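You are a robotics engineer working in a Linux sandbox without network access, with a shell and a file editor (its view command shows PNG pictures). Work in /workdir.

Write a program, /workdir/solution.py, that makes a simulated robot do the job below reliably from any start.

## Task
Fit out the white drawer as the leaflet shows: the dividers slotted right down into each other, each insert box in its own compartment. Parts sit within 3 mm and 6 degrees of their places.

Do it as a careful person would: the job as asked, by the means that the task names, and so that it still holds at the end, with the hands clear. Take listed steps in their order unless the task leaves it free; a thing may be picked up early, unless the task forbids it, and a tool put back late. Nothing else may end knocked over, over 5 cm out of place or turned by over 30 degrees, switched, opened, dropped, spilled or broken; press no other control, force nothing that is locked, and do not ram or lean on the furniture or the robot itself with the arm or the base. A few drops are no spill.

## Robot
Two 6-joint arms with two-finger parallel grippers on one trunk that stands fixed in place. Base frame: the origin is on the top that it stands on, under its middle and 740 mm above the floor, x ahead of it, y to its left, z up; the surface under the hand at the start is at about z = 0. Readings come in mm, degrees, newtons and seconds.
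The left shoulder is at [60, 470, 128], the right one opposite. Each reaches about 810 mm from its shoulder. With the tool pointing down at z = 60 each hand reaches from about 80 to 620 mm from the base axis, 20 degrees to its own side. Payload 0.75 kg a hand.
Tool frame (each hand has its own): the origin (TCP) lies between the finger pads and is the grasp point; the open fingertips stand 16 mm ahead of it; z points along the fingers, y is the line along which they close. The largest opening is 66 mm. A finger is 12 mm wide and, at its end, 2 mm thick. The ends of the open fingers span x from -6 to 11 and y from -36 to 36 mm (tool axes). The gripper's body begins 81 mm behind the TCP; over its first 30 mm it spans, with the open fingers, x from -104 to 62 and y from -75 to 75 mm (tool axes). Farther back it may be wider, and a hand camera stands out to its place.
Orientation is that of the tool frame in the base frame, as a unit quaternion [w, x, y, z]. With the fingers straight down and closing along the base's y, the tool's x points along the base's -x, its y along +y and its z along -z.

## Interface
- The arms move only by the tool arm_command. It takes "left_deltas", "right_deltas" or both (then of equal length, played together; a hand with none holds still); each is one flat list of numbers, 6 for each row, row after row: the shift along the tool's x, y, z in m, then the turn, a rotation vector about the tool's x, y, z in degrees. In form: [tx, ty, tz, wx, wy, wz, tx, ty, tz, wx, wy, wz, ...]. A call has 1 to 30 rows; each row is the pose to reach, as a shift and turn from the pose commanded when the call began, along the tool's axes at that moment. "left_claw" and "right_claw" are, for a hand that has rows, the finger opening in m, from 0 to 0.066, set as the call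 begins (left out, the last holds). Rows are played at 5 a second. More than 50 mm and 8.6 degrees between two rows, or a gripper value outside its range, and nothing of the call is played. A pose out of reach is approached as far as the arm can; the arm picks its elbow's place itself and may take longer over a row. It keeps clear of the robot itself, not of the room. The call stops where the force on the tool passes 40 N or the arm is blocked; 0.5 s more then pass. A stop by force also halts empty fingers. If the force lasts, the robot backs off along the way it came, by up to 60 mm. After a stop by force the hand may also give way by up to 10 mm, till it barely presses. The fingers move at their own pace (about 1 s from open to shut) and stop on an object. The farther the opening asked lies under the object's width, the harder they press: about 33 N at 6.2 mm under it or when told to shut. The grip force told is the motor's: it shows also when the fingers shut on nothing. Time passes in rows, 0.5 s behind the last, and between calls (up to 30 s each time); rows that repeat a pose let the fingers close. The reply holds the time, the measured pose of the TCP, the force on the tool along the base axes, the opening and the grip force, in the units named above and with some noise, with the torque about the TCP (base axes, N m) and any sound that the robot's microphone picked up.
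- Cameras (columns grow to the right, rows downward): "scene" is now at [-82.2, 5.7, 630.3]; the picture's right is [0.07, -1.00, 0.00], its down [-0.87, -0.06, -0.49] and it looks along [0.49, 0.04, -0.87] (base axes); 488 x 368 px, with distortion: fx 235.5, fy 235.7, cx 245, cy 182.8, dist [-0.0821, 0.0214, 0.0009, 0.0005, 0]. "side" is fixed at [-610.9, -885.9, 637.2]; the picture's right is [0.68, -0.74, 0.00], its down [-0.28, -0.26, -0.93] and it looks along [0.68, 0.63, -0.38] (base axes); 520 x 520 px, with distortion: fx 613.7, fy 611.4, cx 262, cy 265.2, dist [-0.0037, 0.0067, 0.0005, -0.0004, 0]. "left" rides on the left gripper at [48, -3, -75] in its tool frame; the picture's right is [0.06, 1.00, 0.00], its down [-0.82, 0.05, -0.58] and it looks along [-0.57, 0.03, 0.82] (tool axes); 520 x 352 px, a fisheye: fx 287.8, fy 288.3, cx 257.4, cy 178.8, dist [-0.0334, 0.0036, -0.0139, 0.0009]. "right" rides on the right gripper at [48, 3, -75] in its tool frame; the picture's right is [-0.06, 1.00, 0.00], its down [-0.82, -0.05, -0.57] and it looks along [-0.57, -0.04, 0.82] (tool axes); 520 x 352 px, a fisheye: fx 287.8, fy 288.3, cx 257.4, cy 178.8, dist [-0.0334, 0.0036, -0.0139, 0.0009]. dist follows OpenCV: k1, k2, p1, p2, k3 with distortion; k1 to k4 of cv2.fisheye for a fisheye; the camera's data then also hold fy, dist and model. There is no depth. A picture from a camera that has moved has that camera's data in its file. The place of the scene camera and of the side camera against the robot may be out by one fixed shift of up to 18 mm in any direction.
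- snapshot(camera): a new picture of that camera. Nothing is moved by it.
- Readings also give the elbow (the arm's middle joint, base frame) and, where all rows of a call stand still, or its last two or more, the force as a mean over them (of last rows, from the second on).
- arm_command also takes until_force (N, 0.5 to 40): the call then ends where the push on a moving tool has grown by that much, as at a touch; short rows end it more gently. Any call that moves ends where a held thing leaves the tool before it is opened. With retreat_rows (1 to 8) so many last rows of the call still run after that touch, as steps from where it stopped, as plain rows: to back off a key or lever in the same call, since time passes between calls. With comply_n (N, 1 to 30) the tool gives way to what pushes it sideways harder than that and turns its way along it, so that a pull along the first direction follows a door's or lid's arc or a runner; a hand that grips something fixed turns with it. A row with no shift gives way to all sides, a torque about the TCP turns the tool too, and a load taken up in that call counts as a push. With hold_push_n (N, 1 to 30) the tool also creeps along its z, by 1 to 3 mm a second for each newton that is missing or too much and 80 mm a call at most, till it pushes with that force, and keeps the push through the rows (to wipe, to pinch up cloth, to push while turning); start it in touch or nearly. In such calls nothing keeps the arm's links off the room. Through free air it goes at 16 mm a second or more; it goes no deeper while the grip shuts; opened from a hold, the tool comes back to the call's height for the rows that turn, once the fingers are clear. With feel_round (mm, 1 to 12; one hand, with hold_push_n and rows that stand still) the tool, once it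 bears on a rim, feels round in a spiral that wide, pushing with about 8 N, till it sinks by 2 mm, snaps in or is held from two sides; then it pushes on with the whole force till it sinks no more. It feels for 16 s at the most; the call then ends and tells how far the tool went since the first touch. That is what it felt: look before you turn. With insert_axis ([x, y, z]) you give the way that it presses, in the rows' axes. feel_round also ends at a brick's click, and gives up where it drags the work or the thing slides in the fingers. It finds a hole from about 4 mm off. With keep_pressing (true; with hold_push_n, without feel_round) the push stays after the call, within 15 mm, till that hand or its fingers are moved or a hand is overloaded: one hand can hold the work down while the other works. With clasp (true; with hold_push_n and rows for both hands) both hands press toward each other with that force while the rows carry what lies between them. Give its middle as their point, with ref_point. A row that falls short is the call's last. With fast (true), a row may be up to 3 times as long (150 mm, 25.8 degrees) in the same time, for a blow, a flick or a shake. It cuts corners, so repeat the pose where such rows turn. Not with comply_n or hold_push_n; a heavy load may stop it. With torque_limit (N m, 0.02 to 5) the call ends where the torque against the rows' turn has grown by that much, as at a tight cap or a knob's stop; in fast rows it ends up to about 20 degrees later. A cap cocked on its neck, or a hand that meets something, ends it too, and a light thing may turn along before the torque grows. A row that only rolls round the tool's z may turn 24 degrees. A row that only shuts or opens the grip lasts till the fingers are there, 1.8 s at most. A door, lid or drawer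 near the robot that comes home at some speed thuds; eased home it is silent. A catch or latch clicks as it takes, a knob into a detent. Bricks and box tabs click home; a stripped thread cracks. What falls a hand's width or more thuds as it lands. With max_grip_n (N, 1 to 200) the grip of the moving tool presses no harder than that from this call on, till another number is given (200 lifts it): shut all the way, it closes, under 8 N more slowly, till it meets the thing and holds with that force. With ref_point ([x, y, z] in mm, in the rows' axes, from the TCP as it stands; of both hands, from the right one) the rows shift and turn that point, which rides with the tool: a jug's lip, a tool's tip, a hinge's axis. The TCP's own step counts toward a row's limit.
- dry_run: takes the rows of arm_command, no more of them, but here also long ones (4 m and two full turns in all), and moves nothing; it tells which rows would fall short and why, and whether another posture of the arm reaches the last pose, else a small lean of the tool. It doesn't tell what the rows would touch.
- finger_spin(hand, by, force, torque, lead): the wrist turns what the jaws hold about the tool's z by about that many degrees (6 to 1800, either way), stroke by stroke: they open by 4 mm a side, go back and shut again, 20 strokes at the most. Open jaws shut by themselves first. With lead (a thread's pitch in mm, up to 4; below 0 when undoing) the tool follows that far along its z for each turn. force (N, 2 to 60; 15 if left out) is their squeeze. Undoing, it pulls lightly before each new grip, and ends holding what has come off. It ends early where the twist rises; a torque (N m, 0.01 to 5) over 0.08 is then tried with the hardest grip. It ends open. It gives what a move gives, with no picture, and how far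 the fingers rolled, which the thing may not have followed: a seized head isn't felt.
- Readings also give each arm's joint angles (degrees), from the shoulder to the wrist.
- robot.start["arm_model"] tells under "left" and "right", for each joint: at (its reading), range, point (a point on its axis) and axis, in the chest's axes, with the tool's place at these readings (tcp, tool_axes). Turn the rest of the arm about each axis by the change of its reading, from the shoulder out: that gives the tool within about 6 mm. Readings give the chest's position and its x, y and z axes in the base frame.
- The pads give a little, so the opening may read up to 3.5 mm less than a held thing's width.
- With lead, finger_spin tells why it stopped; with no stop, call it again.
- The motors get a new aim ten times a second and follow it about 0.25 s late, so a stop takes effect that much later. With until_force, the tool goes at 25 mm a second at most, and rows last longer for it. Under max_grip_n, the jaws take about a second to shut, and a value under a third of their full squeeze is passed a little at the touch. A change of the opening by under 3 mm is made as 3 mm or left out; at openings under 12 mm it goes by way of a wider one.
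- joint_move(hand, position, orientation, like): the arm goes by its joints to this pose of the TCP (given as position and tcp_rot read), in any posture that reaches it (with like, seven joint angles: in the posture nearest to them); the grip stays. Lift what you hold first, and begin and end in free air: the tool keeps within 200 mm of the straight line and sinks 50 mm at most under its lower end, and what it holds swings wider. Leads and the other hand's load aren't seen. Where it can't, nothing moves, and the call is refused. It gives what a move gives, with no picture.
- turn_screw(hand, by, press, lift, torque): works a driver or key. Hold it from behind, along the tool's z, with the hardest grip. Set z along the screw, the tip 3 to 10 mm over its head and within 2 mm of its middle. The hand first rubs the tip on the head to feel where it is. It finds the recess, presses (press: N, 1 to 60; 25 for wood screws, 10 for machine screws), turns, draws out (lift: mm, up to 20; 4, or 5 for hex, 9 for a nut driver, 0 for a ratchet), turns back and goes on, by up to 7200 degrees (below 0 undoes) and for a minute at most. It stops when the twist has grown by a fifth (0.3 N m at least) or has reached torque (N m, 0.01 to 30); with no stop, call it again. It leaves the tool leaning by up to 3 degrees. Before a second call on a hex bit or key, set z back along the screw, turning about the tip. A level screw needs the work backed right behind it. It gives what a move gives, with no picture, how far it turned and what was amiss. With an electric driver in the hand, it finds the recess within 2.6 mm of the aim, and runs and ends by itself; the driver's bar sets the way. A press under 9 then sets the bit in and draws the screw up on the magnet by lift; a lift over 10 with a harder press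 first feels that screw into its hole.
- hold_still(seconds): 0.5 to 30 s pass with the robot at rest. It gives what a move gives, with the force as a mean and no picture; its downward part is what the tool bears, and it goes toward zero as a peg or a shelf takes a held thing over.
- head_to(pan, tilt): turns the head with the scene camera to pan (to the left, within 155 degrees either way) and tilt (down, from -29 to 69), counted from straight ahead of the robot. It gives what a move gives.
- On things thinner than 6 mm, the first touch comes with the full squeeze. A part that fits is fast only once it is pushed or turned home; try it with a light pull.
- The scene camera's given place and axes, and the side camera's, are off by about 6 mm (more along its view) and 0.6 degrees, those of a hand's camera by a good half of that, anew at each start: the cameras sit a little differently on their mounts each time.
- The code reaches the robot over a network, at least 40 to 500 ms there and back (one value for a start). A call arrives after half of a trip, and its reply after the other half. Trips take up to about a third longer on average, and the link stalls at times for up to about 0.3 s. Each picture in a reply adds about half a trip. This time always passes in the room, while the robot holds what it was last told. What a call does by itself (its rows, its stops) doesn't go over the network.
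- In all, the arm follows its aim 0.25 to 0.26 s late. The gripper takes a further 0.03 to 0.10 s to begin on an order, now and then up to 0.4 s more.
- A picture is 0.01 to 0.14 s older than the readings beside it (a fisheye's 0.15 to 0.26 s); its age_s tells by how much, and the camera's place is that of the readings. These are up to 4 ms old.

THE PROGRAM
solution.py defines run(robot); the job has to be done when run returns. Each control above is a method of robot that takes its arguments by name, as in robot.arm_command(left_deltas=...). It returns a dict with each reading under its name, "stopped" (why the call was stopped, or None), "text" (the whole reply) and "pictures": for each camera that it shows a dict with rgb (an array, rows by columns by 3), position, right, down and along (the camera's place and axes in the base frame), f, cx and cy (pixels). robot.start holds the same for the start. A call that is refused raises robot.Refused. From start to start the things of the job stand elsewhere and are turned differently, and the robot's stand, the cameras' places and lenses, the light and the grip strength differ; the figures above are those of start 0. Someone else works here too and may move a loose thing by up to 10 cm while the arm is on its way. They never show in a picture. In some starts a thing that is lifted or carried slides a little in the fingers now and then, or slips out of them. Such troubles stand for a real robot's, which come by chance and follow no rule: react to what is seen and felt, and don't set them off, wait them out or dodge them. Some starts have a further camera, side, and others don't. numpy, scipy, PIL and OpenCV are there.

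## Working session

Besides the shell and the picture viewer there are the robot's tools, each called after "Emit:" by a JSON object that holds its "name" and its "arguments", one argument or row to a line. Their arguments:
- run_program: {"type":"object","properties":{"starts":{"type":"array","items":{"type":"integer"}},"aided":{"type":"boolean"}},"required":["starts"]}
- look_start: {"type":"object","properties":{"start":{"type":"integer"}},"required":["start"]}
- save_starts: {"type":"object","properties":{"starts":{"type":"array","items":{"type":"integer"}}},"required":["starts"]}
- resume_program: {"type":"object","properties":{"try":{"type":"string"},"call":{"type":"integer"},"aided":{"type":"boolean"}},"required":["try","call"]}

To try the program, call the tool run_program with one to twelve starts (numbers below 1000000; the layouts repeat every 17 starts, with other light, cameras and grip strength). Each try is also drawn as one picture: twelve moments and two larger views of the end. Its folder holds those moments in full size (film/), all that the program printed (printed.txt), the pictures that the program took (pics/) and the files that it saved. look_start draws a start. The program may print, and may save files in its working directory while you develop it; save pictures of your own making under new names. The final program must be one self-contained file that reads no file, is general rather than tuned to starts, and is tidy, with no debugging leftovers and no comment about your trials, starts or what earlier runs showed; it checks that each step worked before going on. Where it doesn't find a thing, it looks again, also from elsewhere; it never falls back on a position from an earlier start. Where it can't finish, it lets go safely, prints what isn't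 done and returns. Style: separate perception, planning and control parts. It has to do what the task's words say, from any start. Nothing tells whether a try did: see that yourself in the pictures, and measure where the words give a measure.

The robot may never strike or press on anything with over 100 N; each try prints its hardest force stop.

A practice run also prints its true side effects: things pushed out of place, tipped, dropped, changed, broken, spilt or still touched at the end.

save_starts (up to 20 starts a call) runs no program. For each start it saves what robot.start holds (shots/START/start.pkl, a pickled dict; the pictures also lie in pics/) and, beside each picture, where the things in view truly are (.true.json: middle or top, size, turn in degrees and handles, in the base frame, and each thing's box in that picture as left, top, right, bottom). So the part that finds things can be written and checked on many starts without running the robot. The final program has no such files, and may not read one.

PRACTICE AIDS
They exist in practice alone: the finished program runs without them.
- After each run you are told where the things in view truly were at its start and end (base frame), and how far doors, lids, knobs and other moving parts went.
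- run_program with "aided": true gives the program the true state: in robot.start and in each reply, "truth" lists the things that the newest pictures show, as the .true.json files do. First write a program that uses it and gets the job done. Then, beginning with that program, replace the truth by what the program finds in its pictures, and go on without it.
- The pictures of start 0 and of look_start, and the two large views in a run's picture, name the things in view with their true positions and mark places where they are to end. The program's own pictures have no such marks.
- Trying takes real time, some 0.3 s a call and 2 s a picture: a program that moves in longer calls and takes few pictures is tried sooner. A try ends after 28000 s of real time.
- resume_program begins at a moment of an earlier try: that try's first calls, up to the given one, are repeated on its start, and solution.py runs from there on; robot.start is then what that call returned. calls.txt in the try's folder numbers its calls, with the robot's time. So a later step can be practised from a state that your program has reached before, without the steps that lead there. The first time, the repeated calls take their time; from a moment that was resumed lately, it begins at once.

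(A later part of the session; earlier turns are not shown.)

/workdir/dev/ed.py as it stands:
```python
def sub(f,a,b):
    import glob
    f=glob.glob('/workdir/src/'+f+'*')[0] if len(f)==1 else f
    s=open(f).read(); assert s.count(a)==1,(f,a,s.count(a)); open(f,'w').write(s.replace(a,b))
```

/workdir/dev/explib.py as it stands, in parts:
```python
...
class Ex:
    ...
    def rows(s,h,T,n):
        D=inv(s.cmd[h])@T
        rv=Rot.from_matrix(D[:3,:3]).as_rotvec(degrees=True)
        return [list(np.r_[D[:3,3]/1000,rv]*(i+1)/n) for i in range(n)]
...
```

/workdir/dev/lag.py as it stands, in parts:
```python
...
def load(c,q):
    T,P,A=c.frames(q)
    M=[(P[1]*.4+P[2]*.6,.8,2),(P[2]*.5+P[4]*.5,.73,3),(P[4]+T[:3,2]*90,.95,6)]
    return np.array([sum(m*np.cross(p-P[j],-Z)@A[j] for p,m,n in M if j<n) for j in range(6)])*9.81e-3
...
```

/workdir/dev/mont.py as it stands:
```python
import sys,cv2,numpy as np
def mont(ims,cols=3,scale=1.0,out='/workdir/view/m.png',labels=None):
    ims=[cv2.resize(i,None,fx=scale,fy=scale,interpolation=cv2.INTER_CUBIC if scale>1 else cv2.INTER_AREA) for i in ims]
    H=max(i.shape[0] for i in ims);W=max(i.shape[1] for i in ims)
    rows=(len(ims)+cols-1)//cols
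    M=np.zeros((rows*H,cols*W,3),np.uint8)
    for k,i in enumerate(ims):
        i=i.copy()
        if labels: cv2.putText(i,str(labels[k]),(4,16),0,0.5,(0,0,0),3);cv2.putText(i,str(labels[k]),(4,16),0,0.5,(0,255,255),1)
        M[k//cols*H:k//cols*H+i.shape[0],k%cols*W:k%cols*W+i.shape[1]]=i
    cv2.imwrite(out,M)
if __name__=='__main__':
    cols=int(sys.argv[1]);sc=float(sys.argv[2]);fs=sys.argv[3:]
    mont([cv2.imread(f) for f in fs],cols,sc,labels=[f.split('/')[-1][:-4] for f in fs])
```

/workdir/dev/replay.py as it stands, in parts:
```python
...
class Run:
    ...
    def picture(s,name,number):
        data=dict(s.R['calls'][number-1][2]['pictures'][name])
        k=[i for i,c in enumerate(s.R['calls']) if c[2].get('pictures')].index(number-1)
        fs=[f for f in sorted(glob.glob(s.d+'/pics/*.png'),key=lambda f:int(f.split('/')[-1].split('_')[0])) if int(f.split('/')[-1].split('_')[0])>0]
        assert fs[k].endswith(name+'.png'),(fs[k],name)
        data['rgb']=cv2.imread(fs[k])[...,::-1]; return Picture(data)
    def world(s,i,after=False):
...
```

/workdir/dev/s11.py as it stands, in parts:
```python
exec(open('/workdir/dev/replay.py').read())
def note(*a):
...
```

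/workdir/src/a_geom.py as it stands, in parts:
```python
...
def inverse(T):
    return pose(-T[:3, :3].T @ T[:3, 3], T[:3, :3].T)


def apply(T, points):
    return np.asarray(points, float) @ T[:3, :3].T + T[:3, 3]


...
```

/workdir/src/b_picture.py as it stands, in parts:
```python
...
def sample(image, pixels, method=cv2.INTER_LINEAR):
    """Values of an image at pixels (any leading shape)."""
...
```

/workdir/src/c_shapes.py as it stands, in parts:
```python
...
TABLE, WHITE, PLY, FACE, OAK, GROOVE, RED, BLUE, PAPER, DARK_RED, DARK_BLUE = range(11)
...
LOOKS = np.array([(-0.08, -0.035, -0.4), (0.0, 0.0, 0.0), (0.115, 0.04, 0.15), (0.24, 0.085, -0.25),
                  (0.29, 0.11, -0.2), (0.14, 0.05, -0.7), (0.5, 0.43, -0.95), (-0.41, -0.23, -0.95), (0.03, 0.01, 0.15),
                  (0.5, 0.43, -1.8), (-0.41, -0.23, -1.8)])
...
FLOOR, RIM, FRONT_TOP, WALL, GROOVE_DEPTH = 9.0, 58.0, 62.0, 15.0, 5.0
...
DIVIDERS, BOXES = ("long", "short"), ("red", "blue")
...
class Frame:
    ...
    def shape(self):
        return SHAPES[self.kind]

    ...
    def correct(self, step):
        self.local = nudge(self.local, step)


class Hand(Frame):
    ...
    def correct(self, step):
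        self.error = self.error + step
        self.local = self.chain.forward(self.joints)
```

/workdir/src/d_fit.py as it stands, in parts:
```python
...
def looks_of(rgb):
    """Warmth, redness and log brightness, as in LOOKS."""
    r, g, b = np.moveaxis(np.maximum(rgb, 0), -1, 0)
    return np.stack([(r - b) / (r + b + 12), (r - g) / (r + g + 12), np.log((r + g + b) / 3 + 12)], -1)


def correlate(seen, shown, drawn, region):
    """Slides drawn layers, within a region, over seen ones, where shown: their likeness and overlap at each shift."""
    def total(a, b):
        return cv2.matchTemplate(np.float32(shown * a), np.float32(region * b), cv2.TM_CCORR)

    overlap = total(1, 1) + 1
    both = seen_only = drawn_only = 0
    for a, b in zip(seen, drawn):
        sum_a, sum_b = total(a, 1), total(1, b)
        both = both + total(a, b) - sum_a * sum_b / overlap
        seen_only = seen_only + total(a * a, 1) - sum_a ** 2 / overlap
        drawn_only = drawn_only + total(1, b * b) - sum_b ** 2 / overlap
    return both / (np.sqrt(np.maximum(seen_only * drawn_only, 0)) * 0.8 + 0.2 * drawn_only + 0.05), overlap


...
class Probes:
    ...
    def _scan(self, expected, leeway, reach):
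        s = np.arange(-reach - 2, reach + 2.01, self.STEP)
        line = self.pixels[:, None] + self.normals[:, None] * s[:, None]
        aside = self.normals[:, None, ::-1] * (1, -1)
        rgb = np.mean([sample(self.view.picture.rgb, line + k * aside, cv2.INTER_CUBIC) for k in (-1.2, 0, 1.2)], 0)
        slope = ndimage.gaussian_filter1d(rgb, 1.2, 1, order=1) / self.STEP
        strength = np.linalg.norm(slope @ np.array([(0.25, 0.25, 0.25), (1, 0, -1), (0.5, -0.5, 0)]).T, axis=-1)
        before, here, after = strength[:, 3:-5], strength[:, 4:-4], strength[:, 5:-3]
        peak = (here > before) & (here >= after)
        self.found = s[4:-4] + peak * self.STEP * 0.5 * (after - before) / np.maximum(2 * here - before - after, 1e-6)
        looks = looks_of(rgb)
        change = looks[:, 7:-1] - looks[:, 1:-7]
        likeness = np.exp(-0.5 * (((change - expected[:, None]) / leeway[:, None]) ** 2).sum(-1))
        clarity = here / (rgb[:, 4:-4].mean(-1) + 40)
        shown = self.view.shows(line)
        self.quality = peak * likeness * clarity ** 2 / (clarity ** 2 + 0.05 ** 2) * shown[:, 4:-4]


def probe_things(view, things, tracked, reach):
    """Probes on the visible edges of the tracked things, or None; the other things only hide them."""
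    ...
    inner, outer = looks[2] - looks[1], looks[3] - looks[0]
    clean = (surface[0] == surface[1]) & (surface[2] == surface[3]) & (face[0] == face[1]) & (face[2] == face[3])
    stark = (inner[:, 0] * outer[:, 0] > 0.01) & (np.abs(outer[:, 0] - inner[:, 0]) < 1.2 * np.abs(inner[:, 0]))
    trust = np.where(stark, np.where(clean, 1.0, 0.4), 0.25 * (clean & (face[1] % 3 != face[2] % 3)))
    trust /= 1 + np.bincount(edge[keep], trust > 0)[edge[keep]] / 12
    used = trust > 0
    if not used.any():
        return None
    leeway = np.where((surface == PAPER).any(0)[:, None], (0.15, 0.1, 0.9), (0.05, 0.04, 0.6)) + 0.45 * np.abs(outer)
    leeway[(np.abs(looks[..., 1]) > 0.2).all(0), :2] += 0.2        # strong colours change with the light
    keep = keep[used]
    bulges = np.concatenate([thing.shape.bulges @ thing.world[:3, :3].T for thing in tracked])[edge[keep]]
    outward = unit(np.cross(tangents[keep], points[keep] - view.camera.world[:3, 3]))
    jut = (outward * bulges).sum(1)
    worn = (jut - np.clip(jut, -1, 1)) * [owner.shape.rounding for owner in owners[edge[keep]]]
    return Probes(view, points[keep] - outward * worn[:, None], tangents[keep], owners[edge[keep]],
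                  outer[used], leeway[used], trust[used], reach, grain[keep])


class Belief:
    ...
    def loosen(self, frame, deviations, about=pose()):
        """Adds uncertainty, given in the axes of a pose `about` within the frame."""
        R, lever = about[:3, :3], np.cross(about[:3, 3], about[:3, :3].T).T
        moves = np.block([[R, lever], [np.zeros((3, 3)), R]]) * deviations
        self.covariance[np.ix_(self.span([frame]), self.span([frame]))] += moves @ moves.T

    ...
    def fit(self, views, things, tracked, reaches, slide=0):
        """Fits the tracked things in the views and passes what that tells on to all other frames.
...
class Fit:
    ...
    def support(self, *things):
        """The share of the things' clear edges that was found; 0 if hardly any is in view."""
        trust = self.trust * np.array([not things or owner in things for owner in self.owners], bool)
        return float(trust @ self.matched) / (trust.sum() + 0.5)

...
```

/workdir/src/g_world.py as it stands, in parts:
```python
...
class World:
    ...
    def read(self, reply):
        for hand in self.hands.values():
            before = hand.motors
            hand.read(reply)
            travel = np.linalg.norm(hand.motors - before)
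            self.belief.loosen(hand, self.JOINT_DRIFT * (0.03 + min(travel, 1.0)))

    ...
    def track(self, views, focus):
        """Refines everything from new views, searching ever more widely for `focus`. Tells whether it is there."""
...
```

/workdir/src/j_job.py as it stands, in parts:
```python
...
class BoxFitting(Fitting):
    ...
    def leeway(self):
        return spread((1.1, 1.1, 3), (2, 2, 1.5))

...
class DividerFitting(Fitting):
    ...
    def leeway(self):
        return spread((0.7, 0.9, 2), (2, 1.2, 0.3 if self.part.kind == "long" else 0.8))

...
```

```bash
cd /workdir && python dev/mont.py 3 0.85 runs/017_start117/o000_*.jpg runs/017_start117/o003_*.jpg runs/017_start116/o002_*.jpg runs/017_start116/o041_*.jpg runs/017_start36/o029_*.jpg runs/017_start36/o028_*.jpg runs/017_start149/o082_*.jpg
```

```text
(no output)
```

View /workdir/view/m.png

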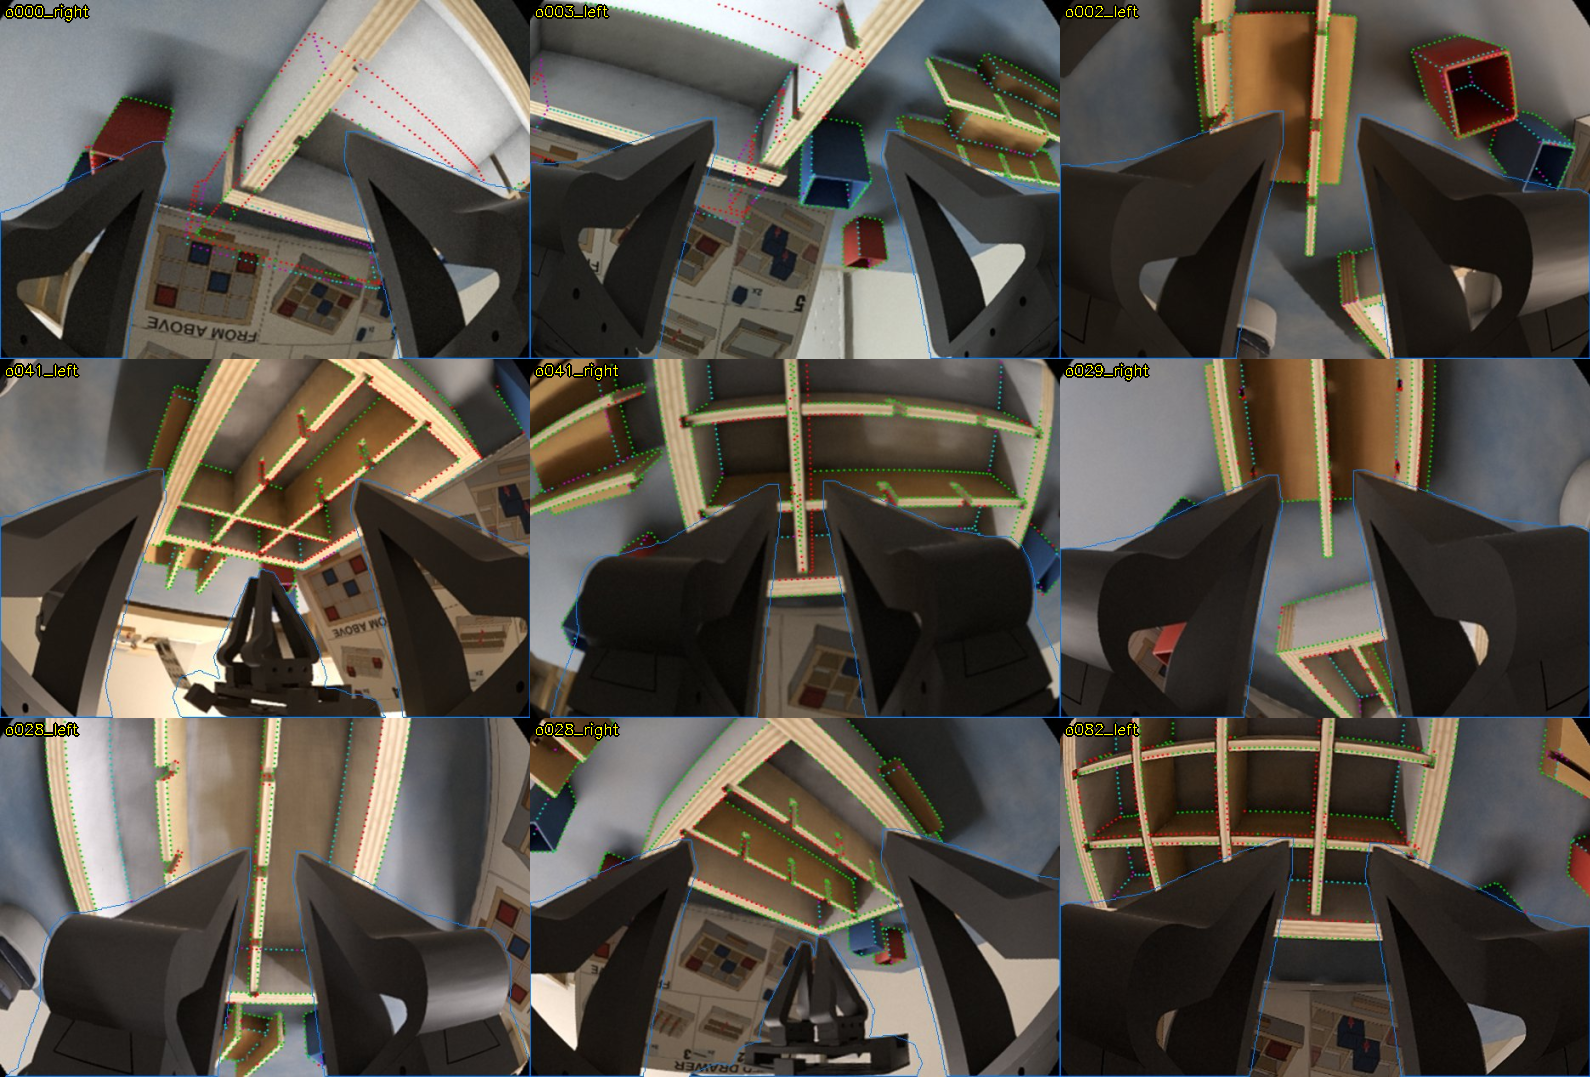

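```bash
cd /workdir && cat > dev/a1.py <<'E'
# gather appearance statistics at fitted poses
exec(open('/workdir/dev/replay.py').read())
src=open('/workdir/src/d_fit.py').read().replace("    keep = keep[used]\n","    keep = keep[used]; _S.update(surface=surface[:,used],face=face[:,used],clean=clean[used])\n")
_S={}; exec(src)
out={}
for a in sys.argv[2:]:
    d,n=a.split(':'); R=Run('runs/'+d); rows=[]
    for i in range(2,min(int(n),len(R.rec)),2):
        if R.rec[i]['focus'] is None: continue
        W,views,f=R.world(i,True)
        for v in views:
            if not v.picture.fisheye: continue
            p=probe_things(v,W.things,[t for t in W.things if t.kind!='leaflet'],3)
            if not p: continue
            s=np.arange(-4,4.01,.5); line=p.pixels[:,None]+p.normals[:,None]*s[:,None]; aside=p.normals[:,None,::-1]*(1,-1)
            rgb=np.mean([sample(v.picture.rgb,line+k*aside,cv2.INTER_CUBIC) for k in(-1.2,0,1.2)],0)
            sl=ndimage.gaussian_filter1d(rgb,1.2,1,order=1)/.5; st=np.linalg.norm(sl@np.array([(.25,.25,.25),(1,0,-1),(.5,-.5,0)]).T,axis=-1)
            k=st[:,6:11].argmax(1)+6; r=np.arange(len(k)); L=looks_of(rgb)
            rows.append(np.c_[_S['surface'][0],_S['surface'][3],_S['clean'],L[r,k-3],L[r,k+3],s[k],st[r,k]/(rgb[r,k].mean(-1)+40),_S['face'][0]%3,_S['face'][3]%3])
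    out[d]=np.vstack(rows)
pickle.dump(out,open(sys.argv[1],'wb'))
E
(python dev/a1.py /tmp/A.pkl 017_start148:200 017_start149:81 017_start139:70 017_start116:40 017_start36:40 & python dev/a1.py /tmp/B.pkl 012_start3:200 012_start4:200 012_start7:200 012_start14:200 012_start26:200 ; wait)
cat > dev/a2.py <<'E'
import pickle,numpy as np
np.set_printoptions(suppress=True,precision=2,linewidth=200,formatter={'float':lambda x:'%5.2f'%x})
N='TABLE WHITE PLY FACE OAK GROOVE RED BLUE PAPER DRED DBLUE'.split()
D=[np.vstack(list(pickle.load(open(f,'rb')).values())) for f in('/tmp/B.pkl','/tmp/A.pkl')]
for a in range(11):
  for b in range(a+1,11):
    o=[]
    for d in D:
        d=d[d[:,2]>0]; c=np.r_[(d[:,6:9]-d[:,3:6])[(d[:,0]==a)&(d[:,1]==b)],(d[:,3:6]-d[:,6:9])[(d[:,0]==b)&(d[:,1]==a)]]
        if len(c)>150: o.append('%5d w%s r%s l%s k%5.2f'%(len(c),*np.quantile(c,[.05,.5,.95],axis=0).T,np.polyfit(c[:,2],c[:,0],1)[0]))
    if len(o)==2: print('%-6s>%-6s'%(N[a],N[b]),o[0],'\n      back   ',o[1])
E
python dev/a2.py
```

```text
TABLE >WHITE  10804 w[ 0.03  0.07  0.20] r[ 0.02  0.04  0.09] l[-0.15  0.32  0.94] k-0.05 
      back     5682 w[-0.00  0.06  0.16] r[-0.00  0.03  0.08] l[-0.12  0.48  0.94] k-0.06
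TABLE >PLY    20096 w[ 0.09  0.17  0.24] r[ 0.03  0.07  0.11] l[ 0.10  0.50  0.90] k-0.06 
      back    11349 w[-0.01  0.13  0.23] r[-0.01  0.05  0.10] l[ 0.14  0.60  1.55] k-0.11
TABLE >FACE    1310 w[ 0.07  0.25  0.32] r[ 0.02  0.09  0.13] l[-0.57 -0.02  1.00] k-0.10 
      back     1174 w[-0.01  0.18  0.34] r[-0.01  0.06  0.14] l[-0.57  0.40  1.14] k-0.15
TABLE >OAK    12848 w[ 0.19  0.29  0.37] r[ 0.07  0.12  0.16] l[-0.58  0.16  0.55] k-0.09 
      back     6456 w[ 0.08  0.27  0.37] r[ 0.03  0.11  0.16] l[-0.51  0.27  1.03] k-0.14
TABLE >GROOVE   536 w[ 0.11  0.21  0.36] r[ 0.04  0.09  0.15] l[-0.69  0.02  0.90] k-0.10 
      back      426 w[-0.00  0.18  0.35] r[-0.01  0.07  0.14] l[-0.70  0.07  0.93] k-0.14
TABLE >RED     5220 w[ 0.26  0.44  0.59] r[ 0.23  0.38  0.48] l[-0.98 -0.35  0.23] k 0.03 
      back     2805 w[ 0.19  0.40  0.54] r[ 0.17  0.34  0.44] l[-1.13 -0.43  0.48] k-0.07
TABLE >BLUE    4784 w[-0.32 -0.22 -0.08] r[-0.17 -0.11 -0.02] l[-1.10 -0.31  0.26] k 0.03 
      back     2138 w[-0.30 -0.20 -0.05] r[-0.16 -0.09 -0.00] l[-1.42 -0.62  0.47] k 0.03
WHITE >PLY    58833 w[-0.03  0.08  0.15] r[-0.02  0.03  0.06] l[-0.10  0.45  1.16] k-0.11 
      back    33535 w[-0.15  0.03  0.16] r[-0.06  0.01  0.06] l[-0.25  0.56  1.46] k-0.16
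WHITE >FACE   20702 w[ 0.06  0.17  0.25] r[ 0.02  0.06  0.09] l[-0.69 -0.32  0.44] k-0.11 
      back     6595 w[ 0.01  0.13  0.25] r[-0.00  0.04  0.09] l[-0.68  0.13  0.59] k-0.12
WHITE >OAK     1949 w[ 0.15  0.20  0.26] r[ 0.05  0.08  0.11] l[-0.60 -0.13  0.31] k-0.01 
      back      424 w[ 0.17  0.28  0.36] r[ 0.07  0.11  0.15] l[-1.01 -0.60 -0.26] k-0.15
WHITE >GROOVE  2071 w[ 0.06  0.17  0.29] r[ 0.02  0.07  0.11] l[-1.10 -0.44  0.50] k-0.09 
      back     1856 w[-0.04  0.14  0.29] r[-0.02  0.05  0.12] l[-1.12 -0.10  0.69] k-0.13
WHITE >RED     1122 w[ 0.16  0.31  0.50] r[ 0.14  0.29  0.43] l[-0.59 -0.02  0.94] k-0.14 
      back      263 w[ 0.02  0.23  0.44] r[ 0.07  0.27  0.40] l[-0.96  0.46  1.49] k-0.14
WHITE >BLUE    1253 w[-0.44 -0.29 -0.04] r[-0.22 -0.13 -0.01] l[-0.89 -0.04  0.69] k-0.01 
      back      236 w[-0.56 -0.37 -0.20] r[-0.27 -0.17 -0.06] l[-0.45  0.60  1.26] k-0.03
PLY   >FACE   43430 w[ 0.05  0.13  0.25] r[ 0.02  0.04  0.10] l[-1.36 -0.76 -0.31] k-0.14 
      back    19734 w[-0.00  0.13  0.34] r[-0.01  0.04  0.13] l[-1.47 -0.69  0.13] k-0.19
PLY   >OAK     5161 w[ 0.08  0.17  0.30] r[ 0.03  0.07  0.13] l[-1.37 -0.52 -0.06] k-0.13 
      back     4189 w[ 0.11  0.21  0.43] r[ 0.04  0.09  0.17] l[-1.71 -0.58 -0.02] k-0.17
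PLY   >GROOVE  5162 w[-0.01  0.08  0.24] r[-0.00  0.03  0.10] l[-1.39 -0.70 -0.04] k-0.16 
      back     3896 w[-0.02  0.09  0.31] r[-0.01  0.04  0.12] l[-1.44 -0.56  0.04] k-0.20
PLY   >RED     4532 w[ 0.15  0.31  0.44] r[ 0.16  0.31  0.39] l[-1.50 -0.84 -0.14] k-0.14 
      back      949 w[ 0.09  0.31  0.46] r[ 0.10  0.30  0.43] l[-1.59 -0.91  0.25] k-0.15
PLY   >BLUE    2016 w[-0.52 -0.37 -0.12] r[-0.24 -0.14 -0.03] l[-1.45 -0.89  0.01] k-0.09 
      back      563 w[-0.57 -0.29 -0.08] r[-0.27 -0.11 -0.01] l[-1.73 -1.00  0.26] k-0.13
PLY   >PAPER   3128 w[-0.13 -0.09  0.10] r[-0.05 -0.03  0.06] l[-0.94 -0.10  0.24] k-0.11 
      back     2119 w[-0.04  0.02  0.20] r[-0.01  0.01  0.09] l[-1.33 -0.71  0.04] k-0.11
FACE  >OAK     2080 w[-0.13  0.02  0.16] r[-0.04  0.02  0.07] l[-0.59  0.19  0.70] k-0.17 
      back     1898 w[-0.02  0.09  0.20] r[ 0.00  0.04  0.09] l[-0.68 -0.13  0.27] k-0.13
FACE  >GROOVE  3594 w[-0.11  0.00  0.18] r[-0.04  0.01  0.08] l[-0.99 -0.24  0.45] k-0.17 
      back     3421 w[-0.19  0.01  0.31] r[-0.07  0.01  0.13] l[-1.20 -0.22  0.56] k-0.25
OAK   >GROOVE   555 w[-0.25 -0.06  0.12] r[-0.13 -0.02  0.04] l[-0.84 -0.23  1.16] k-0.14 
      back      485 w[-0.32 -0.11  0.16] r[-0.14 -0.04  0.07] l[-0.92  0.27  1.18] k-0.21
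RED   >PAPER    251 w[-0.47 -0.35 -0.15] r[-0.42 -0.32 -0.18] l[-0.07  0.52  1.10] k-0.13 
      back      178 w[-0.44 -0.27  0.06] r[-0.41 -0.25 -0.05] l[-0.86  0.24  1.42] k-0.15
RED   >DRED    4806 w[ 0.04  0.21  0.43] r[ 0.05  0.18  0.39] l[-1.56 -0.80 -0.05] k-0.05 
      back     1271 w[-0.02  0.25  0.50] r[ 0.01  0.23  0.46] l[-1.77 -1.10  0.46] k-0.11
BLUE  >DBLUE   3353 w[-0.45 -0.16 -0.03] r[-0.24 -0.11  0.01] l[-1.56 -0.77  0.04] k 0.01 
      back      665 w[-0.39 -0.16 -0.01] r[-0.21 -0.09  0.02] l[-1.78 -0.98  0.09] k 0.05
```

```bash
cd /workdir && cat > dev/a3.py <<'E'
import pickle,numpy as np
np.set_printoptions(suppress=True,precision=2,linewidth=200,formatter={'float':lambda x:'%6.3f'%x})
N='TABLE WHITE PLY FACE OAK GROOVE RED BLUE PAPER DRED DBLUE'.split()
D=[np.vstack(list(pickle.load(open(f,'rb')).values())) for f in('/tmp/B.pkl','/tmp/A.pkl')]
for d in D:
    d=d[(d[:,2]>0)&((d[:,0]==2)|(d[:,1]==2))]; dl=d[:,8]-d[:,5]
    print([round((d[:,9]*np.sign(dl))[(abs(dl)>a)&(abs(dl)<a+.3)].mean(),2) for a in(.1,.4,.7,1,1.3)])
K=np.array([[1,0,.13],[0,1,.05],[0,0,1]])
for a,b in [(0,1),(0,2),(0,3),(0,4),(0,6),(0,7),(1,2),(1,3),(1,5),(1,6),(1,7),(2,3),(2,4),(2,5),(2,6),(2,7),(2,8),(3,4),(3,5),(1,1),(3,3),(4,4)]:
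    o=[]
    for d in D:
        d=d[d[:,2]>0]; c=np.r_[(d[:,6:9]-d[:,3:6])[(d[:,0]==a)&(d[:,1]==b)],(d[:,3:6]-d[:,6:9])[(d[:,0]==b)&(d[:,1]==a)]]@K.T
        o+= [np.median(c,0),c.std(0)]
    print('%-6s>%-6s'%(N[a],N[b]),*o)
E
python dev/a3.py
```

```text
[np.float64(0.03), np.float64(0.04), np.float64(0.07), np.float64(0.08), np.float64(0.1)]
[np.float64(-0.05), np.float64(0.1), np.float64(0.11), np.float64(0.07), np.float64(0.09)]
TABLE >WHITE  [ 0.120  0.055  0.321] [ 0.052  0.023  0.301] [ 0.121  0.054  0.476] [ 0.049  0.023  0.310]
TABLE >PLY    [ 0.239  0.098  0.501] [ 0.052  0.023  0.284] [ 0.216  0.085  0.603] [ 0.056  0.027  0.471]
TABLE >FACE   [ 0.243  0.096 -0.023] [ 0.061  0.026  0.463] [ 0.241  0.088  0.400] [ 0.072  0.030  0.551]
TABLE >OAK    [ 0.301  0.124  0.160] [ 0.057  0.024  0.360] [ 0.298  0.121  0.272] [ 0.062  0.029  0.434]
TABLE >RED    [ 0.389  0.356 -0.350] [ 0.114  0.078  0.366] [ 0.339  0.322 -0.431] [ 0.106  0.078  0.523]
TABLE >BLUE   [-0.254 -0.119 -0.309] [ 0.098  0.054  0.417] [-0.271 -0.117 -0.620] [ 0.118  0.058  0.576]
WHITE >PLY    [ 0.133  0.047  0.449] [ 0.038  0.017  0.405] [ 0.095  0.032  0.560] [ 0.053  0.021  0.546]
WHITE >FACE   [ 0.139  0.047 -0.319] [ 0.043  0.018  0.355] [ 0.142  0.047  0.133] [ 0.049  0.021  0.384]
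WHITE >GROOVE [ 0.131  0.049 -0.436] [ 0.055  0.021  0.514] [ 0.108  0.039 -0.095] [ 0.067  0.026  0.575]
WHITE >RED    [ 0.331  0.290 -0.015] [ 0.086  0.085  0.464] [ 0.263  0.274  0.461] [ 0.107  0.100  0.632]
WHITE >BLUE   [-0.291 -0.137 -0.042] [ 0.136  0.071  0.468] [-0.339 -0.153  0.603] [ 0.126  0.070  0.527]
PLY   >FACE   [ 0.036  0.008 -0.760] [ 0.040  0.017  0.339] [ 0.054  0.013 -0.691] [ 0.065  0.026  0.491]
PLY   >OAK    [ 0.103  0.045 -0.516] [ 0.047  0.020  0.427] [ 0.136  0.056 -0.576] [ 0.052  0.022  0.556]
PLY   >GROOVE [-0.000  0.003 -0.704] [ 0.046  0.019  0.411] [ 0.021  0.011 -0.558] [ 0.057  0.024  0.468]
PLY   >RED    [ 0.207  0.276 -0.843] [ 0.071  0.070  0.434] [ 0.192  0.249 -0.911] [ 0.085  0.087  0.586]
PLY   >BLUE   [-0.485 -0.193 -0.889] [ 0.115  0.061  0.460] [-0.440 -0.172 -1.004] [ 0.128  0.071  0.651]
PLY   >PAPER  [-0.090 -0.035 -0.104] [ 0.069  0.040  0.351] [-0.069 -0.020 -0.708] [ 0.060  0.028  0.371]
FACE  >OAK    [ 0.042  0.025  0.189] [ 0.048  0.020  0.413] [ 0.075  0.034 -0.132] [ 0.050  0.021  0.332]
FACE  >GROOVE [-0.025 -0.002 -0.242] [ 0.055  0.021  0.436] [-0.011  0.002 -0.218] [ 0.087  0.036  0.550]
WHITE >WHITE  [ 0.000  0.000  0.000] [ 0.050  0.021  0.405] [ 0.000  0.000  0.000] [ 0.044  0.018  0.363]
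FACE  >FACE   [   nan    nan    nan] [   nan    nan    nan] [   nan    nan    nan] [   nan    nan    nan]
OAK   >OAK    [ 0.000  0.000  0.000] [ 0.114  0.063  0.911] [ 0.000  0.000  0.000] [ 0.162  0.084  0.951]
numpy/_core/fromnumeric.py:3860: RuntimeWarning: Mean of empty slice.
  return _methods._mean(a, axis=axis, dtype=dtype,
numpy/_core/_methods.py:136: RuntimeWarning: invalid value encountered in divide
  ret = um.true_divide(
numpy/_core/_methods.py:222: RuntimeWarning: Degrees of freedom <= 0 for slice
  ret = _var(a, axis=axis, dtype=dtype, out=out, ddof=ddof,
numpy/_core/_methods.py:180: RuntimeWarning: invalid value encountered in divide
  arrmean = um.true_divide(arrmean, div, out=arrmean,
numpy/_core/_methods.py:211: RuntimeWarning: invalid value encountered in divide
  ret = um.true_divide(
```

```bash
cd /workdir && python - <<'E'
exec(open('dev/ed.py').read())
sub('d','''def correlate(''','''def unshaded(looks):
    """The looks less the warmth and redness that shade brings with it."""
    return looks + looks[..., 2:] * np.float32((0.13, 0.05, 0))


def correlate(''')
sub('d',"(((change - expected[:, None]) / leeway[:, None]) ** 2)","((unshaded(change - expected[:, None]) / leeway[:, None]) ** 2)")
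E
cat > dev/a4.py <<'E'
# replay tracks with source variants: support, repeatability under perturbation, seated error
exec(open('/workdir/dev/replay.py').read())
base=open('/workdir/src/d_fit.py').read()
V=eval(open('/tmp/variants.py').read())
SETS={'back':['017_start148:109','017_start149:81','017_start139:70','017_start116:42','017_start36:42'],'norm':['012_start3:200','012_start7:200','012_start14:200']}
RS={a:Run('runs/'+a.split(':')[0]) for a in SETS[sys.argv[1]]}
for name,subs in V.items():
    s=base
    for a,b in subs: assert a in s,a; s=s.replace(a,b)
    exec(s); S=[];E=[];Z_=[]; rng=np.random.default_rng(0); t0=time.time()
    for a,R in RS.items():
        for i in range(2,min(int(a.split(':')[1]),len(R.rec))):
            if R.rec[i]['focus'] is None: continue
            st=R.rec[i]['state']['frames']; fr=st[R.rec[i]['focus']]; rel=fr['parent'] is not None and st[fr['parent']]['kind']=='drawer'
            if i%5 and not rel or fr['kind']=='leaflet': continue
            out=[]
            for k in range(2):
                W,views,f=R.world(i); L=[]
                def note_fit(fit,focus,blur): L.append((fit.support(focus),fit.support()))
                if k:
                    for h in W.hands.values(): h.correct(rng.normal(0,W.JOINT_DRIFT*.5)); W.belief.loosen(h,W.JOINT_DRIFT*.4)
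                W.track(views,f); ref=W.drawer if isinstance(f.parent,Hand) and len(views)>1 or rel else views[0].camera
                out.append(apply(inverse(ref.world)@f.world,f.shape.corners))
                if not k:
                    S.append((*max(L,key=sum),len(L)))
                    if rel and f.kind in DIVIDERS: Z_.append((f.local[2,3]-FLOOR,min(abs(f.local[1,3]-y) for y in(-27,0,27)),min(abs(f.local[0,3]-y) for y in(-54,0,54))))
            E.append(np.linalg.norm(out[0]-out[1],axis=1).mean())
    S=np.array(S);E=np.array(E);Z_=np.array(Z_)
    print(sys.argv[1],'%-8s'%name,len(S),'focus',np.quantile(S[:,0],[.02,.1,.5]),'all',np.quantile(S[:,1],[.02,.1,.5]),'rungs %.2f'%S[:,2].mean(),'rep',np.quantile(E,[.5,.9,.98]),'z %.2f+-%.2f'%(Z_[:,0].mean(),Z_[:,0].std()),'lat',np.sqrt((Z_[:,1:]**2).mean(0)),'%ds'%(time.time()-t0),flush=True)
E
cat > /tmp/variants.py <<'E'
{'old':[("(0.13, 0.05, 0)","(0, 0, 0)")],'shear':[], 'wide':[("(0.05, 0.04, 0.6)","(0.05, 0.04, 0.9)")]}
E
(python dev/a4.py back > /tmp/a.txt & python dev/a4.py norm > /tmp/b.txt; wait); cat /tmp/a.txt /tmp/b.txt
```

```text
Still running in the background as job /tmp/bash_jobs.1000/ceb6b2a177ff (pid 6253).
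```

```bash
cd /workdir && cat /tmp/a.txt /tmp/b.txt; top -bn1 | head -12
```

```text
back old      81 focus [0.64 0.68 0.84] all [0.69 0.72 0.84] rungs 2.14 rep [0.1  1.12 7.63] z -1.30+-1.14 lat [0.64 0.9 ] 858s
norm old      94 focus [0.82 0.88 0.95] all [0.89 0.92 0.96] rungs 1.07 rep [0.06 0.22 0.73] z -0.38+-0.38 lat [0.32 0.41] 544s
norm shear    94 focus [0.81 0.89 0.96] all [0.91 0.94 0.97] rungs 1.10 rep [0.06 0.21 0.92] z -0.29+-0.20 lat [0.29 0.43] 420s
top - 11:32:20 up  5:47,  0 users,  load average: 3.82, 3.86, 3.01
Tasks: 85 total, 3 running, 82 sleep, 0 d-sleep, 0 stopped, 0 zombie
%Cpu(s):100.0 us,  0.0 sy,  0.0 ni,  0.0 id,  0.0 wa,  0.0 hi,  0.0 si,  0.0 st 
MiB Mem :   3984.7 total,   3123.3 free,    710.6 used,    397.4 buff/cache     
MiB Swap:      0.0 total,      0.0 free,      0.0 used.   3274.1 avail Mem 

  PID USER      PR  NI    VIRT    RES    SHR S  %CPU  %MEM     TIME+ COMMAND
 6259 agent     20   0  652344 272180  52344 R 107.5   6.7  19:40.46 python3.13
 6260 agent     20   0  589484 209652  52440 R  88.0   5.1  19:32.77 python3.13
    1 root      10 -10   66836  14104  10140 S   0.0   0.3   1:29.10 process_a+
    2 root      20   0       0      0      0 S   0.0   0.0   0:00.00 kthreadd
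    3 root      20   0       0      0      0 S   0.0   0.0   0:00.00 pool_work+
```

```bash
cd /workdir && kill -- -$(cat /tmp/bash_jobs.1000/ceb6b2a177ff/pid); sed -i '1i import os\nos.environ.update(OMP_NUM_THREADS="1",OPENBLAS_NUM_THREADS="1",MKL_NUM_THREADS="1")' dev/common.py; echo "cv2.setNumThreads(1)" >> dev/common.py; cat > /tmp/variants.py <<'E'
{'shear':[], 'wide':[("(0.05, 0.04, 0.6)","(0.05, 0.04, 0.9)")]}
E
(timeout 560 python dev/a4.py back > /tmp/a.txt & timeout 560 python dev/a4.py norm > /tmp/b.txt; wait); cat /tmp/a.txt /tmp/b.txt
```

```text
back shear    81 focus [0.75 0.79 0.91] all [0.85 0.87 0.92] rungs 1.36 rep [0.08 0.52 1.67] z -1.03+-1.02 lat [0.56 0.82] 89s
back wide     81 focus [0.81 0.86 0.93] all [0.89 0.91 0.94] rungs 1.12 rep [0.06 0.2  1.09] z -0.65+-0.71 lat [0.51 0.57] 68s
norm shear    94 focus [0.81 0.89 0.96] all [0.91 0.94 0.97] rungs 1.10 rep [0.06 0.21 0.92] z -0.29+-0.20 lat [0.29 0.43] 77s
norm wide     94 focus [0.81 0.91 0.96] all [0.92 0.94 0.97] rungs 1.10 rep [0.04 0.15 0.96] z -0.30+-0.21 lat [0.3  0.41] 80s
```

```bash
cd /workdir && sed -i 's/(0.05, 0.04, 0.6)/(0.05, 0.04, 0.9)/' src/d_fit.py && cat > /tmp/variants.py <<'E'
{'w1.3':[("(0.05, 0.04, 0.9)","(0.05, 0.04, 1.3)")], 'cl.08':[("+ 0.05 ** 2) * shown","+ 0.08 ** 2) * shown")], 'ply':[("    looks = LOOKS[surface]\n","    looks = LOOKS[surface] + (surface == PLY)[..., None] * (-0.01, -0.005, 0.3)\n")], 'k.16':[("(0.13, 0.05, 0)","(0.16, 0.06, 0)")],'c.07':[("(0.05, 0.04, 0.9)","(0.07, 0.05, 0.9)")]}
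E
(timeout 560 python dev/a4.py back > /tmp/a.txt & timeout 560 python dev/a4.py norm > /tmp/b.txt; wait); cat /tmp/a.txt /tmp/b.txt
```

```text
back w1.3     81 focus [0.85 0.88 0.94] all [0.89 0.92 0.95] rungs 1.11 rep [0.06 0.45 2.28] z -0.65+-0.70 lat [0.43 0.57] 67s
back cl.08    81 focus [0.8  0.85 0.92] all [0.88 0.9  0.93] rungs 1.20 rep [0.06 0.33 1.07] z -0.54+-0.39 lat [0.66 0.45] 60s
back ply      81 focus [0.79 0.84 0.92] all [0.88 0.9  0.93] rungs 1.15 rep [0.07 0.23 0.61] z -0.63+-0.70 lat [0.48 0.56] 70s
back k.16     81 focus [0.82 0.87 0.93] all [0.89 0.92 0.95] rungs 1.14 rep [0.07 0.34 0.7 ] z -0.55+-0.40 lat [0.41 0.48] 69s
back c.07     81 focus [0.82 0.89 0.96] all [0.9  0.92 0.96] rungs 1.11 rep [0.07 0.35 1.52] z -0.65+-0.68 lat [0.43 0.53] 64s
norm w1.3     94 focus [0.82 0.92 0.96] all [0.93 0.95 0.97] rungs 1.10 rep [0.06 0.29 1.38] z -0.30+-0.20 lat [0.31 0.39] 76s
norm cl.08    94 focus [0.79 0.9  0.95] all [0.9  0.93 0.97] rungs 1.12 rep [0.05 0.15 1.5 ] z -0.30+-0.20 lat [0.33 0.39] 93s
norm ply      94 focus [0.81 0.9  0.96] all [0.91 0.94 0.97] rungs 1.09 rep [0.05 0.2  1.08] z -0.31+-0.22 lat [0.31 0.39] 77s
norm k.16     94 focus [0.79 0.89 0.95] all [0.91 0.94 0.97] rungs 1.10 rep [0.06 0.21 1.49] z -0.29+-0.21 lat [0.3  0.42] 74s
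norm c.07     94 focus [0.83 0.91 0.97] all [0.91 0.95 0.98] rungs 1.02 rep [0.05 0.16 0.71] z -0.29+-0.20 lat [0.31 0.4 ] 64s
```

```bash
cd /workdir && sed -i 's/(0.05, 0.04, 0.9)/(0.06, 0.045, 1.0)/; s/(0.15, 0.1, 0.9)/(0.12, 0.08, 1.0)/; s/(0.13, 0.05, 0)/(0.15, 0.055, 0)/; s/+ 0.05 \*\* 2) \* shown/+ 0.06 ** 2) * shown/' src/d_fit.py && grep -n "0.06, 0.045\|0.15, 0.055\|0.06 \*\* 2" src/d_fit.py | cut -c1-60; for s in 34 42 41; do grep -h "NOTSEEN\|TROUBLE\|! \|flip\|===\|width" runs/013_start$s/log.txt | grep -A16 -m1 "short.*\(not seen\|other way\)" | cut -c1-110; echo; done
```

```text
18:    return looks + looks[..., 2:] * np.float32((0.15, 0.0
145:        self.quality = peak * likeness * clarity ** 2 / 
176:    leeway = np.where((surface == PAPER).any(0)[:, None]
[269 614s] TROUBLE the short divider is not seen where it should be
[278 643s] ! found short [ 228.5 -186.2   23. ] 95.78 74.99
[283 662s] === HANDOVER short right [52.  -3.  22.5] [ 0. -1. -0.]
[285 668s] NOTSEEN 96 short sup 0.09 all 0.76 blur 10.8; sup 0.34 all 0.79 blur 14.9; sup 0.59 all 0.80 blur 3
[285 668s] TROUBLE the short divider is not seen where it should be
[294 698s] ! found short [ 228. -182.   25.] 99.68 75.81
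[299 717s] === HANDOVER short right [ 0.  -3.  22.5] [ 0. -1. -0.]
[301 723s]   flip 46.24 -13.83
[303 726s]   flip 24.41 -9.69
[305 729s]   flip 25.08 -7.53
[307 732s]   flip 20.15 -14.48
[308 735s]   width 44.20
[311 740s]   flip -16.90 -36.30
[313 746s]   flip -10.37 -31.96
[313 746s] === FIT short left grip [-52.   0.  23.] 0.00 seat [-54.   0.] 90.00
[316 756s]   flip 7.04 9.56
[318 760s]   flip -1.55 2.69

[223 475s] TROUBLE the short divider is the other way up
[232 498s] === FIT short right grip [ 0.  0. 23.] 5.00 seat [-54.   0.] -90.00
[239 512s]   width 5.10
[245 529s] ! DROP 0.95
[246 531s] TROUBLE test drop
[248 535s]   width 0.00
[253 549s] ! found short [265.2  -6.5  66.8] 93.45 18.98
[258 566s] === FIT short left grip [52. -0. 23.] 0.00 seat [-54.   0.] -90.00
[261 574s]   flip 3.85 0.33
[263 578s]   flip 12.51 13.34
[265 580s]   flip 3.28 10.32
[267 582s]   flip 13.90 12.29
[269 586s]   flip 21.45 19.96
[271 588s]   flip 11.09 10.25
[273 591s]   flip 11.25 7.04
[274 594s]   width 4.70
[277 599s]   flip 17.62 20.71

[336 682s] TROUBLE the short divider is the other way up
[339 688s]   width 43.90
[349 722s] === HANDOVER short right [-53.5   3.5  23. ] [0. 1. 0.]
[350 722s]   flip -3.03 25.55
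[350 722s] TROUBLE the short divider is the other way up
[352 727s]   width 43.90
[359 747s] === HANDOVER short right [-53.5  -2.1  21.5] [ 0. -1.  0.]
[360 747s]   flip 21.51 -3.21
[364 764s]   flip 32.71 19.18
[364 764s] === FIT short left grip [ 0.  0. 23.] 0.00 seat [-54.   0.] 90.00
[367 774s]   flip 21.37 24.34
[369 777s]   flip 19.22 37.17
[369 777s] TROUBLE the short divider is the other way up
[372 783s]   width 43.90
[382 817s] === HANDOVER short right [-53.2   3.2  22.9] [0. 1. 0.]
[383 817s]   flip 0.08 19.76
[383 817s] TROUBLE the short divider is the other way up
```

```bash
cd /workdir && grep -n "^\[3\(11\|13\|16\|18\) .*\(LOOK\|HARD\)" runs/013_start34/log.txt | cut -c1-60;  grep "^\[3\(50\|60\|64\|69\) .*\(LOOK\|HARD\)" runs/013_start41/log.txt | cut -c1-60; a=$(grep "^\[3\(50\|60\) .*\(LOOK\|HARD\)" runs/013_start41/log.txt | awk '{printf "runs/013_start41/o%03d_*.jpg ",$4}');  python dev/mont.py 3 0.8 runs/013_start34/o096_*.jpg runs/013_start34/o10{2,6}_*.jpg runs/013_start34/o108_*.jpg $a
```

```text
267:[311 740s] HARDLY 107 short sup 0.57 all 0.79 blur 2.8; 
270:[313 746s] HARDLY 108 short sup 0.61 all 0.86 blur 0.8; 
274:[316 756s] HARDLY 109 short sup 0.71 all 0.86 blur 11.7;
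276:[318 760s] HARDLY 110 short sup 0.50 all 0.84 blur 1.7; 
[350 722s] HARDLY 113 short sup 0.64 all 0.88 blur 2.2; sup 
[360 747s] HARDLY 116 short sup 0.79 all 0.92 blur 2.1; sup 
[364 764s] LOOK 117 short sup 0.84 all 0.94 blur 0.7; r[-1.3
[369 777s] LOOK 119 short sup 0.95 all 0.99 blur 1.8; l[ 0.3
```

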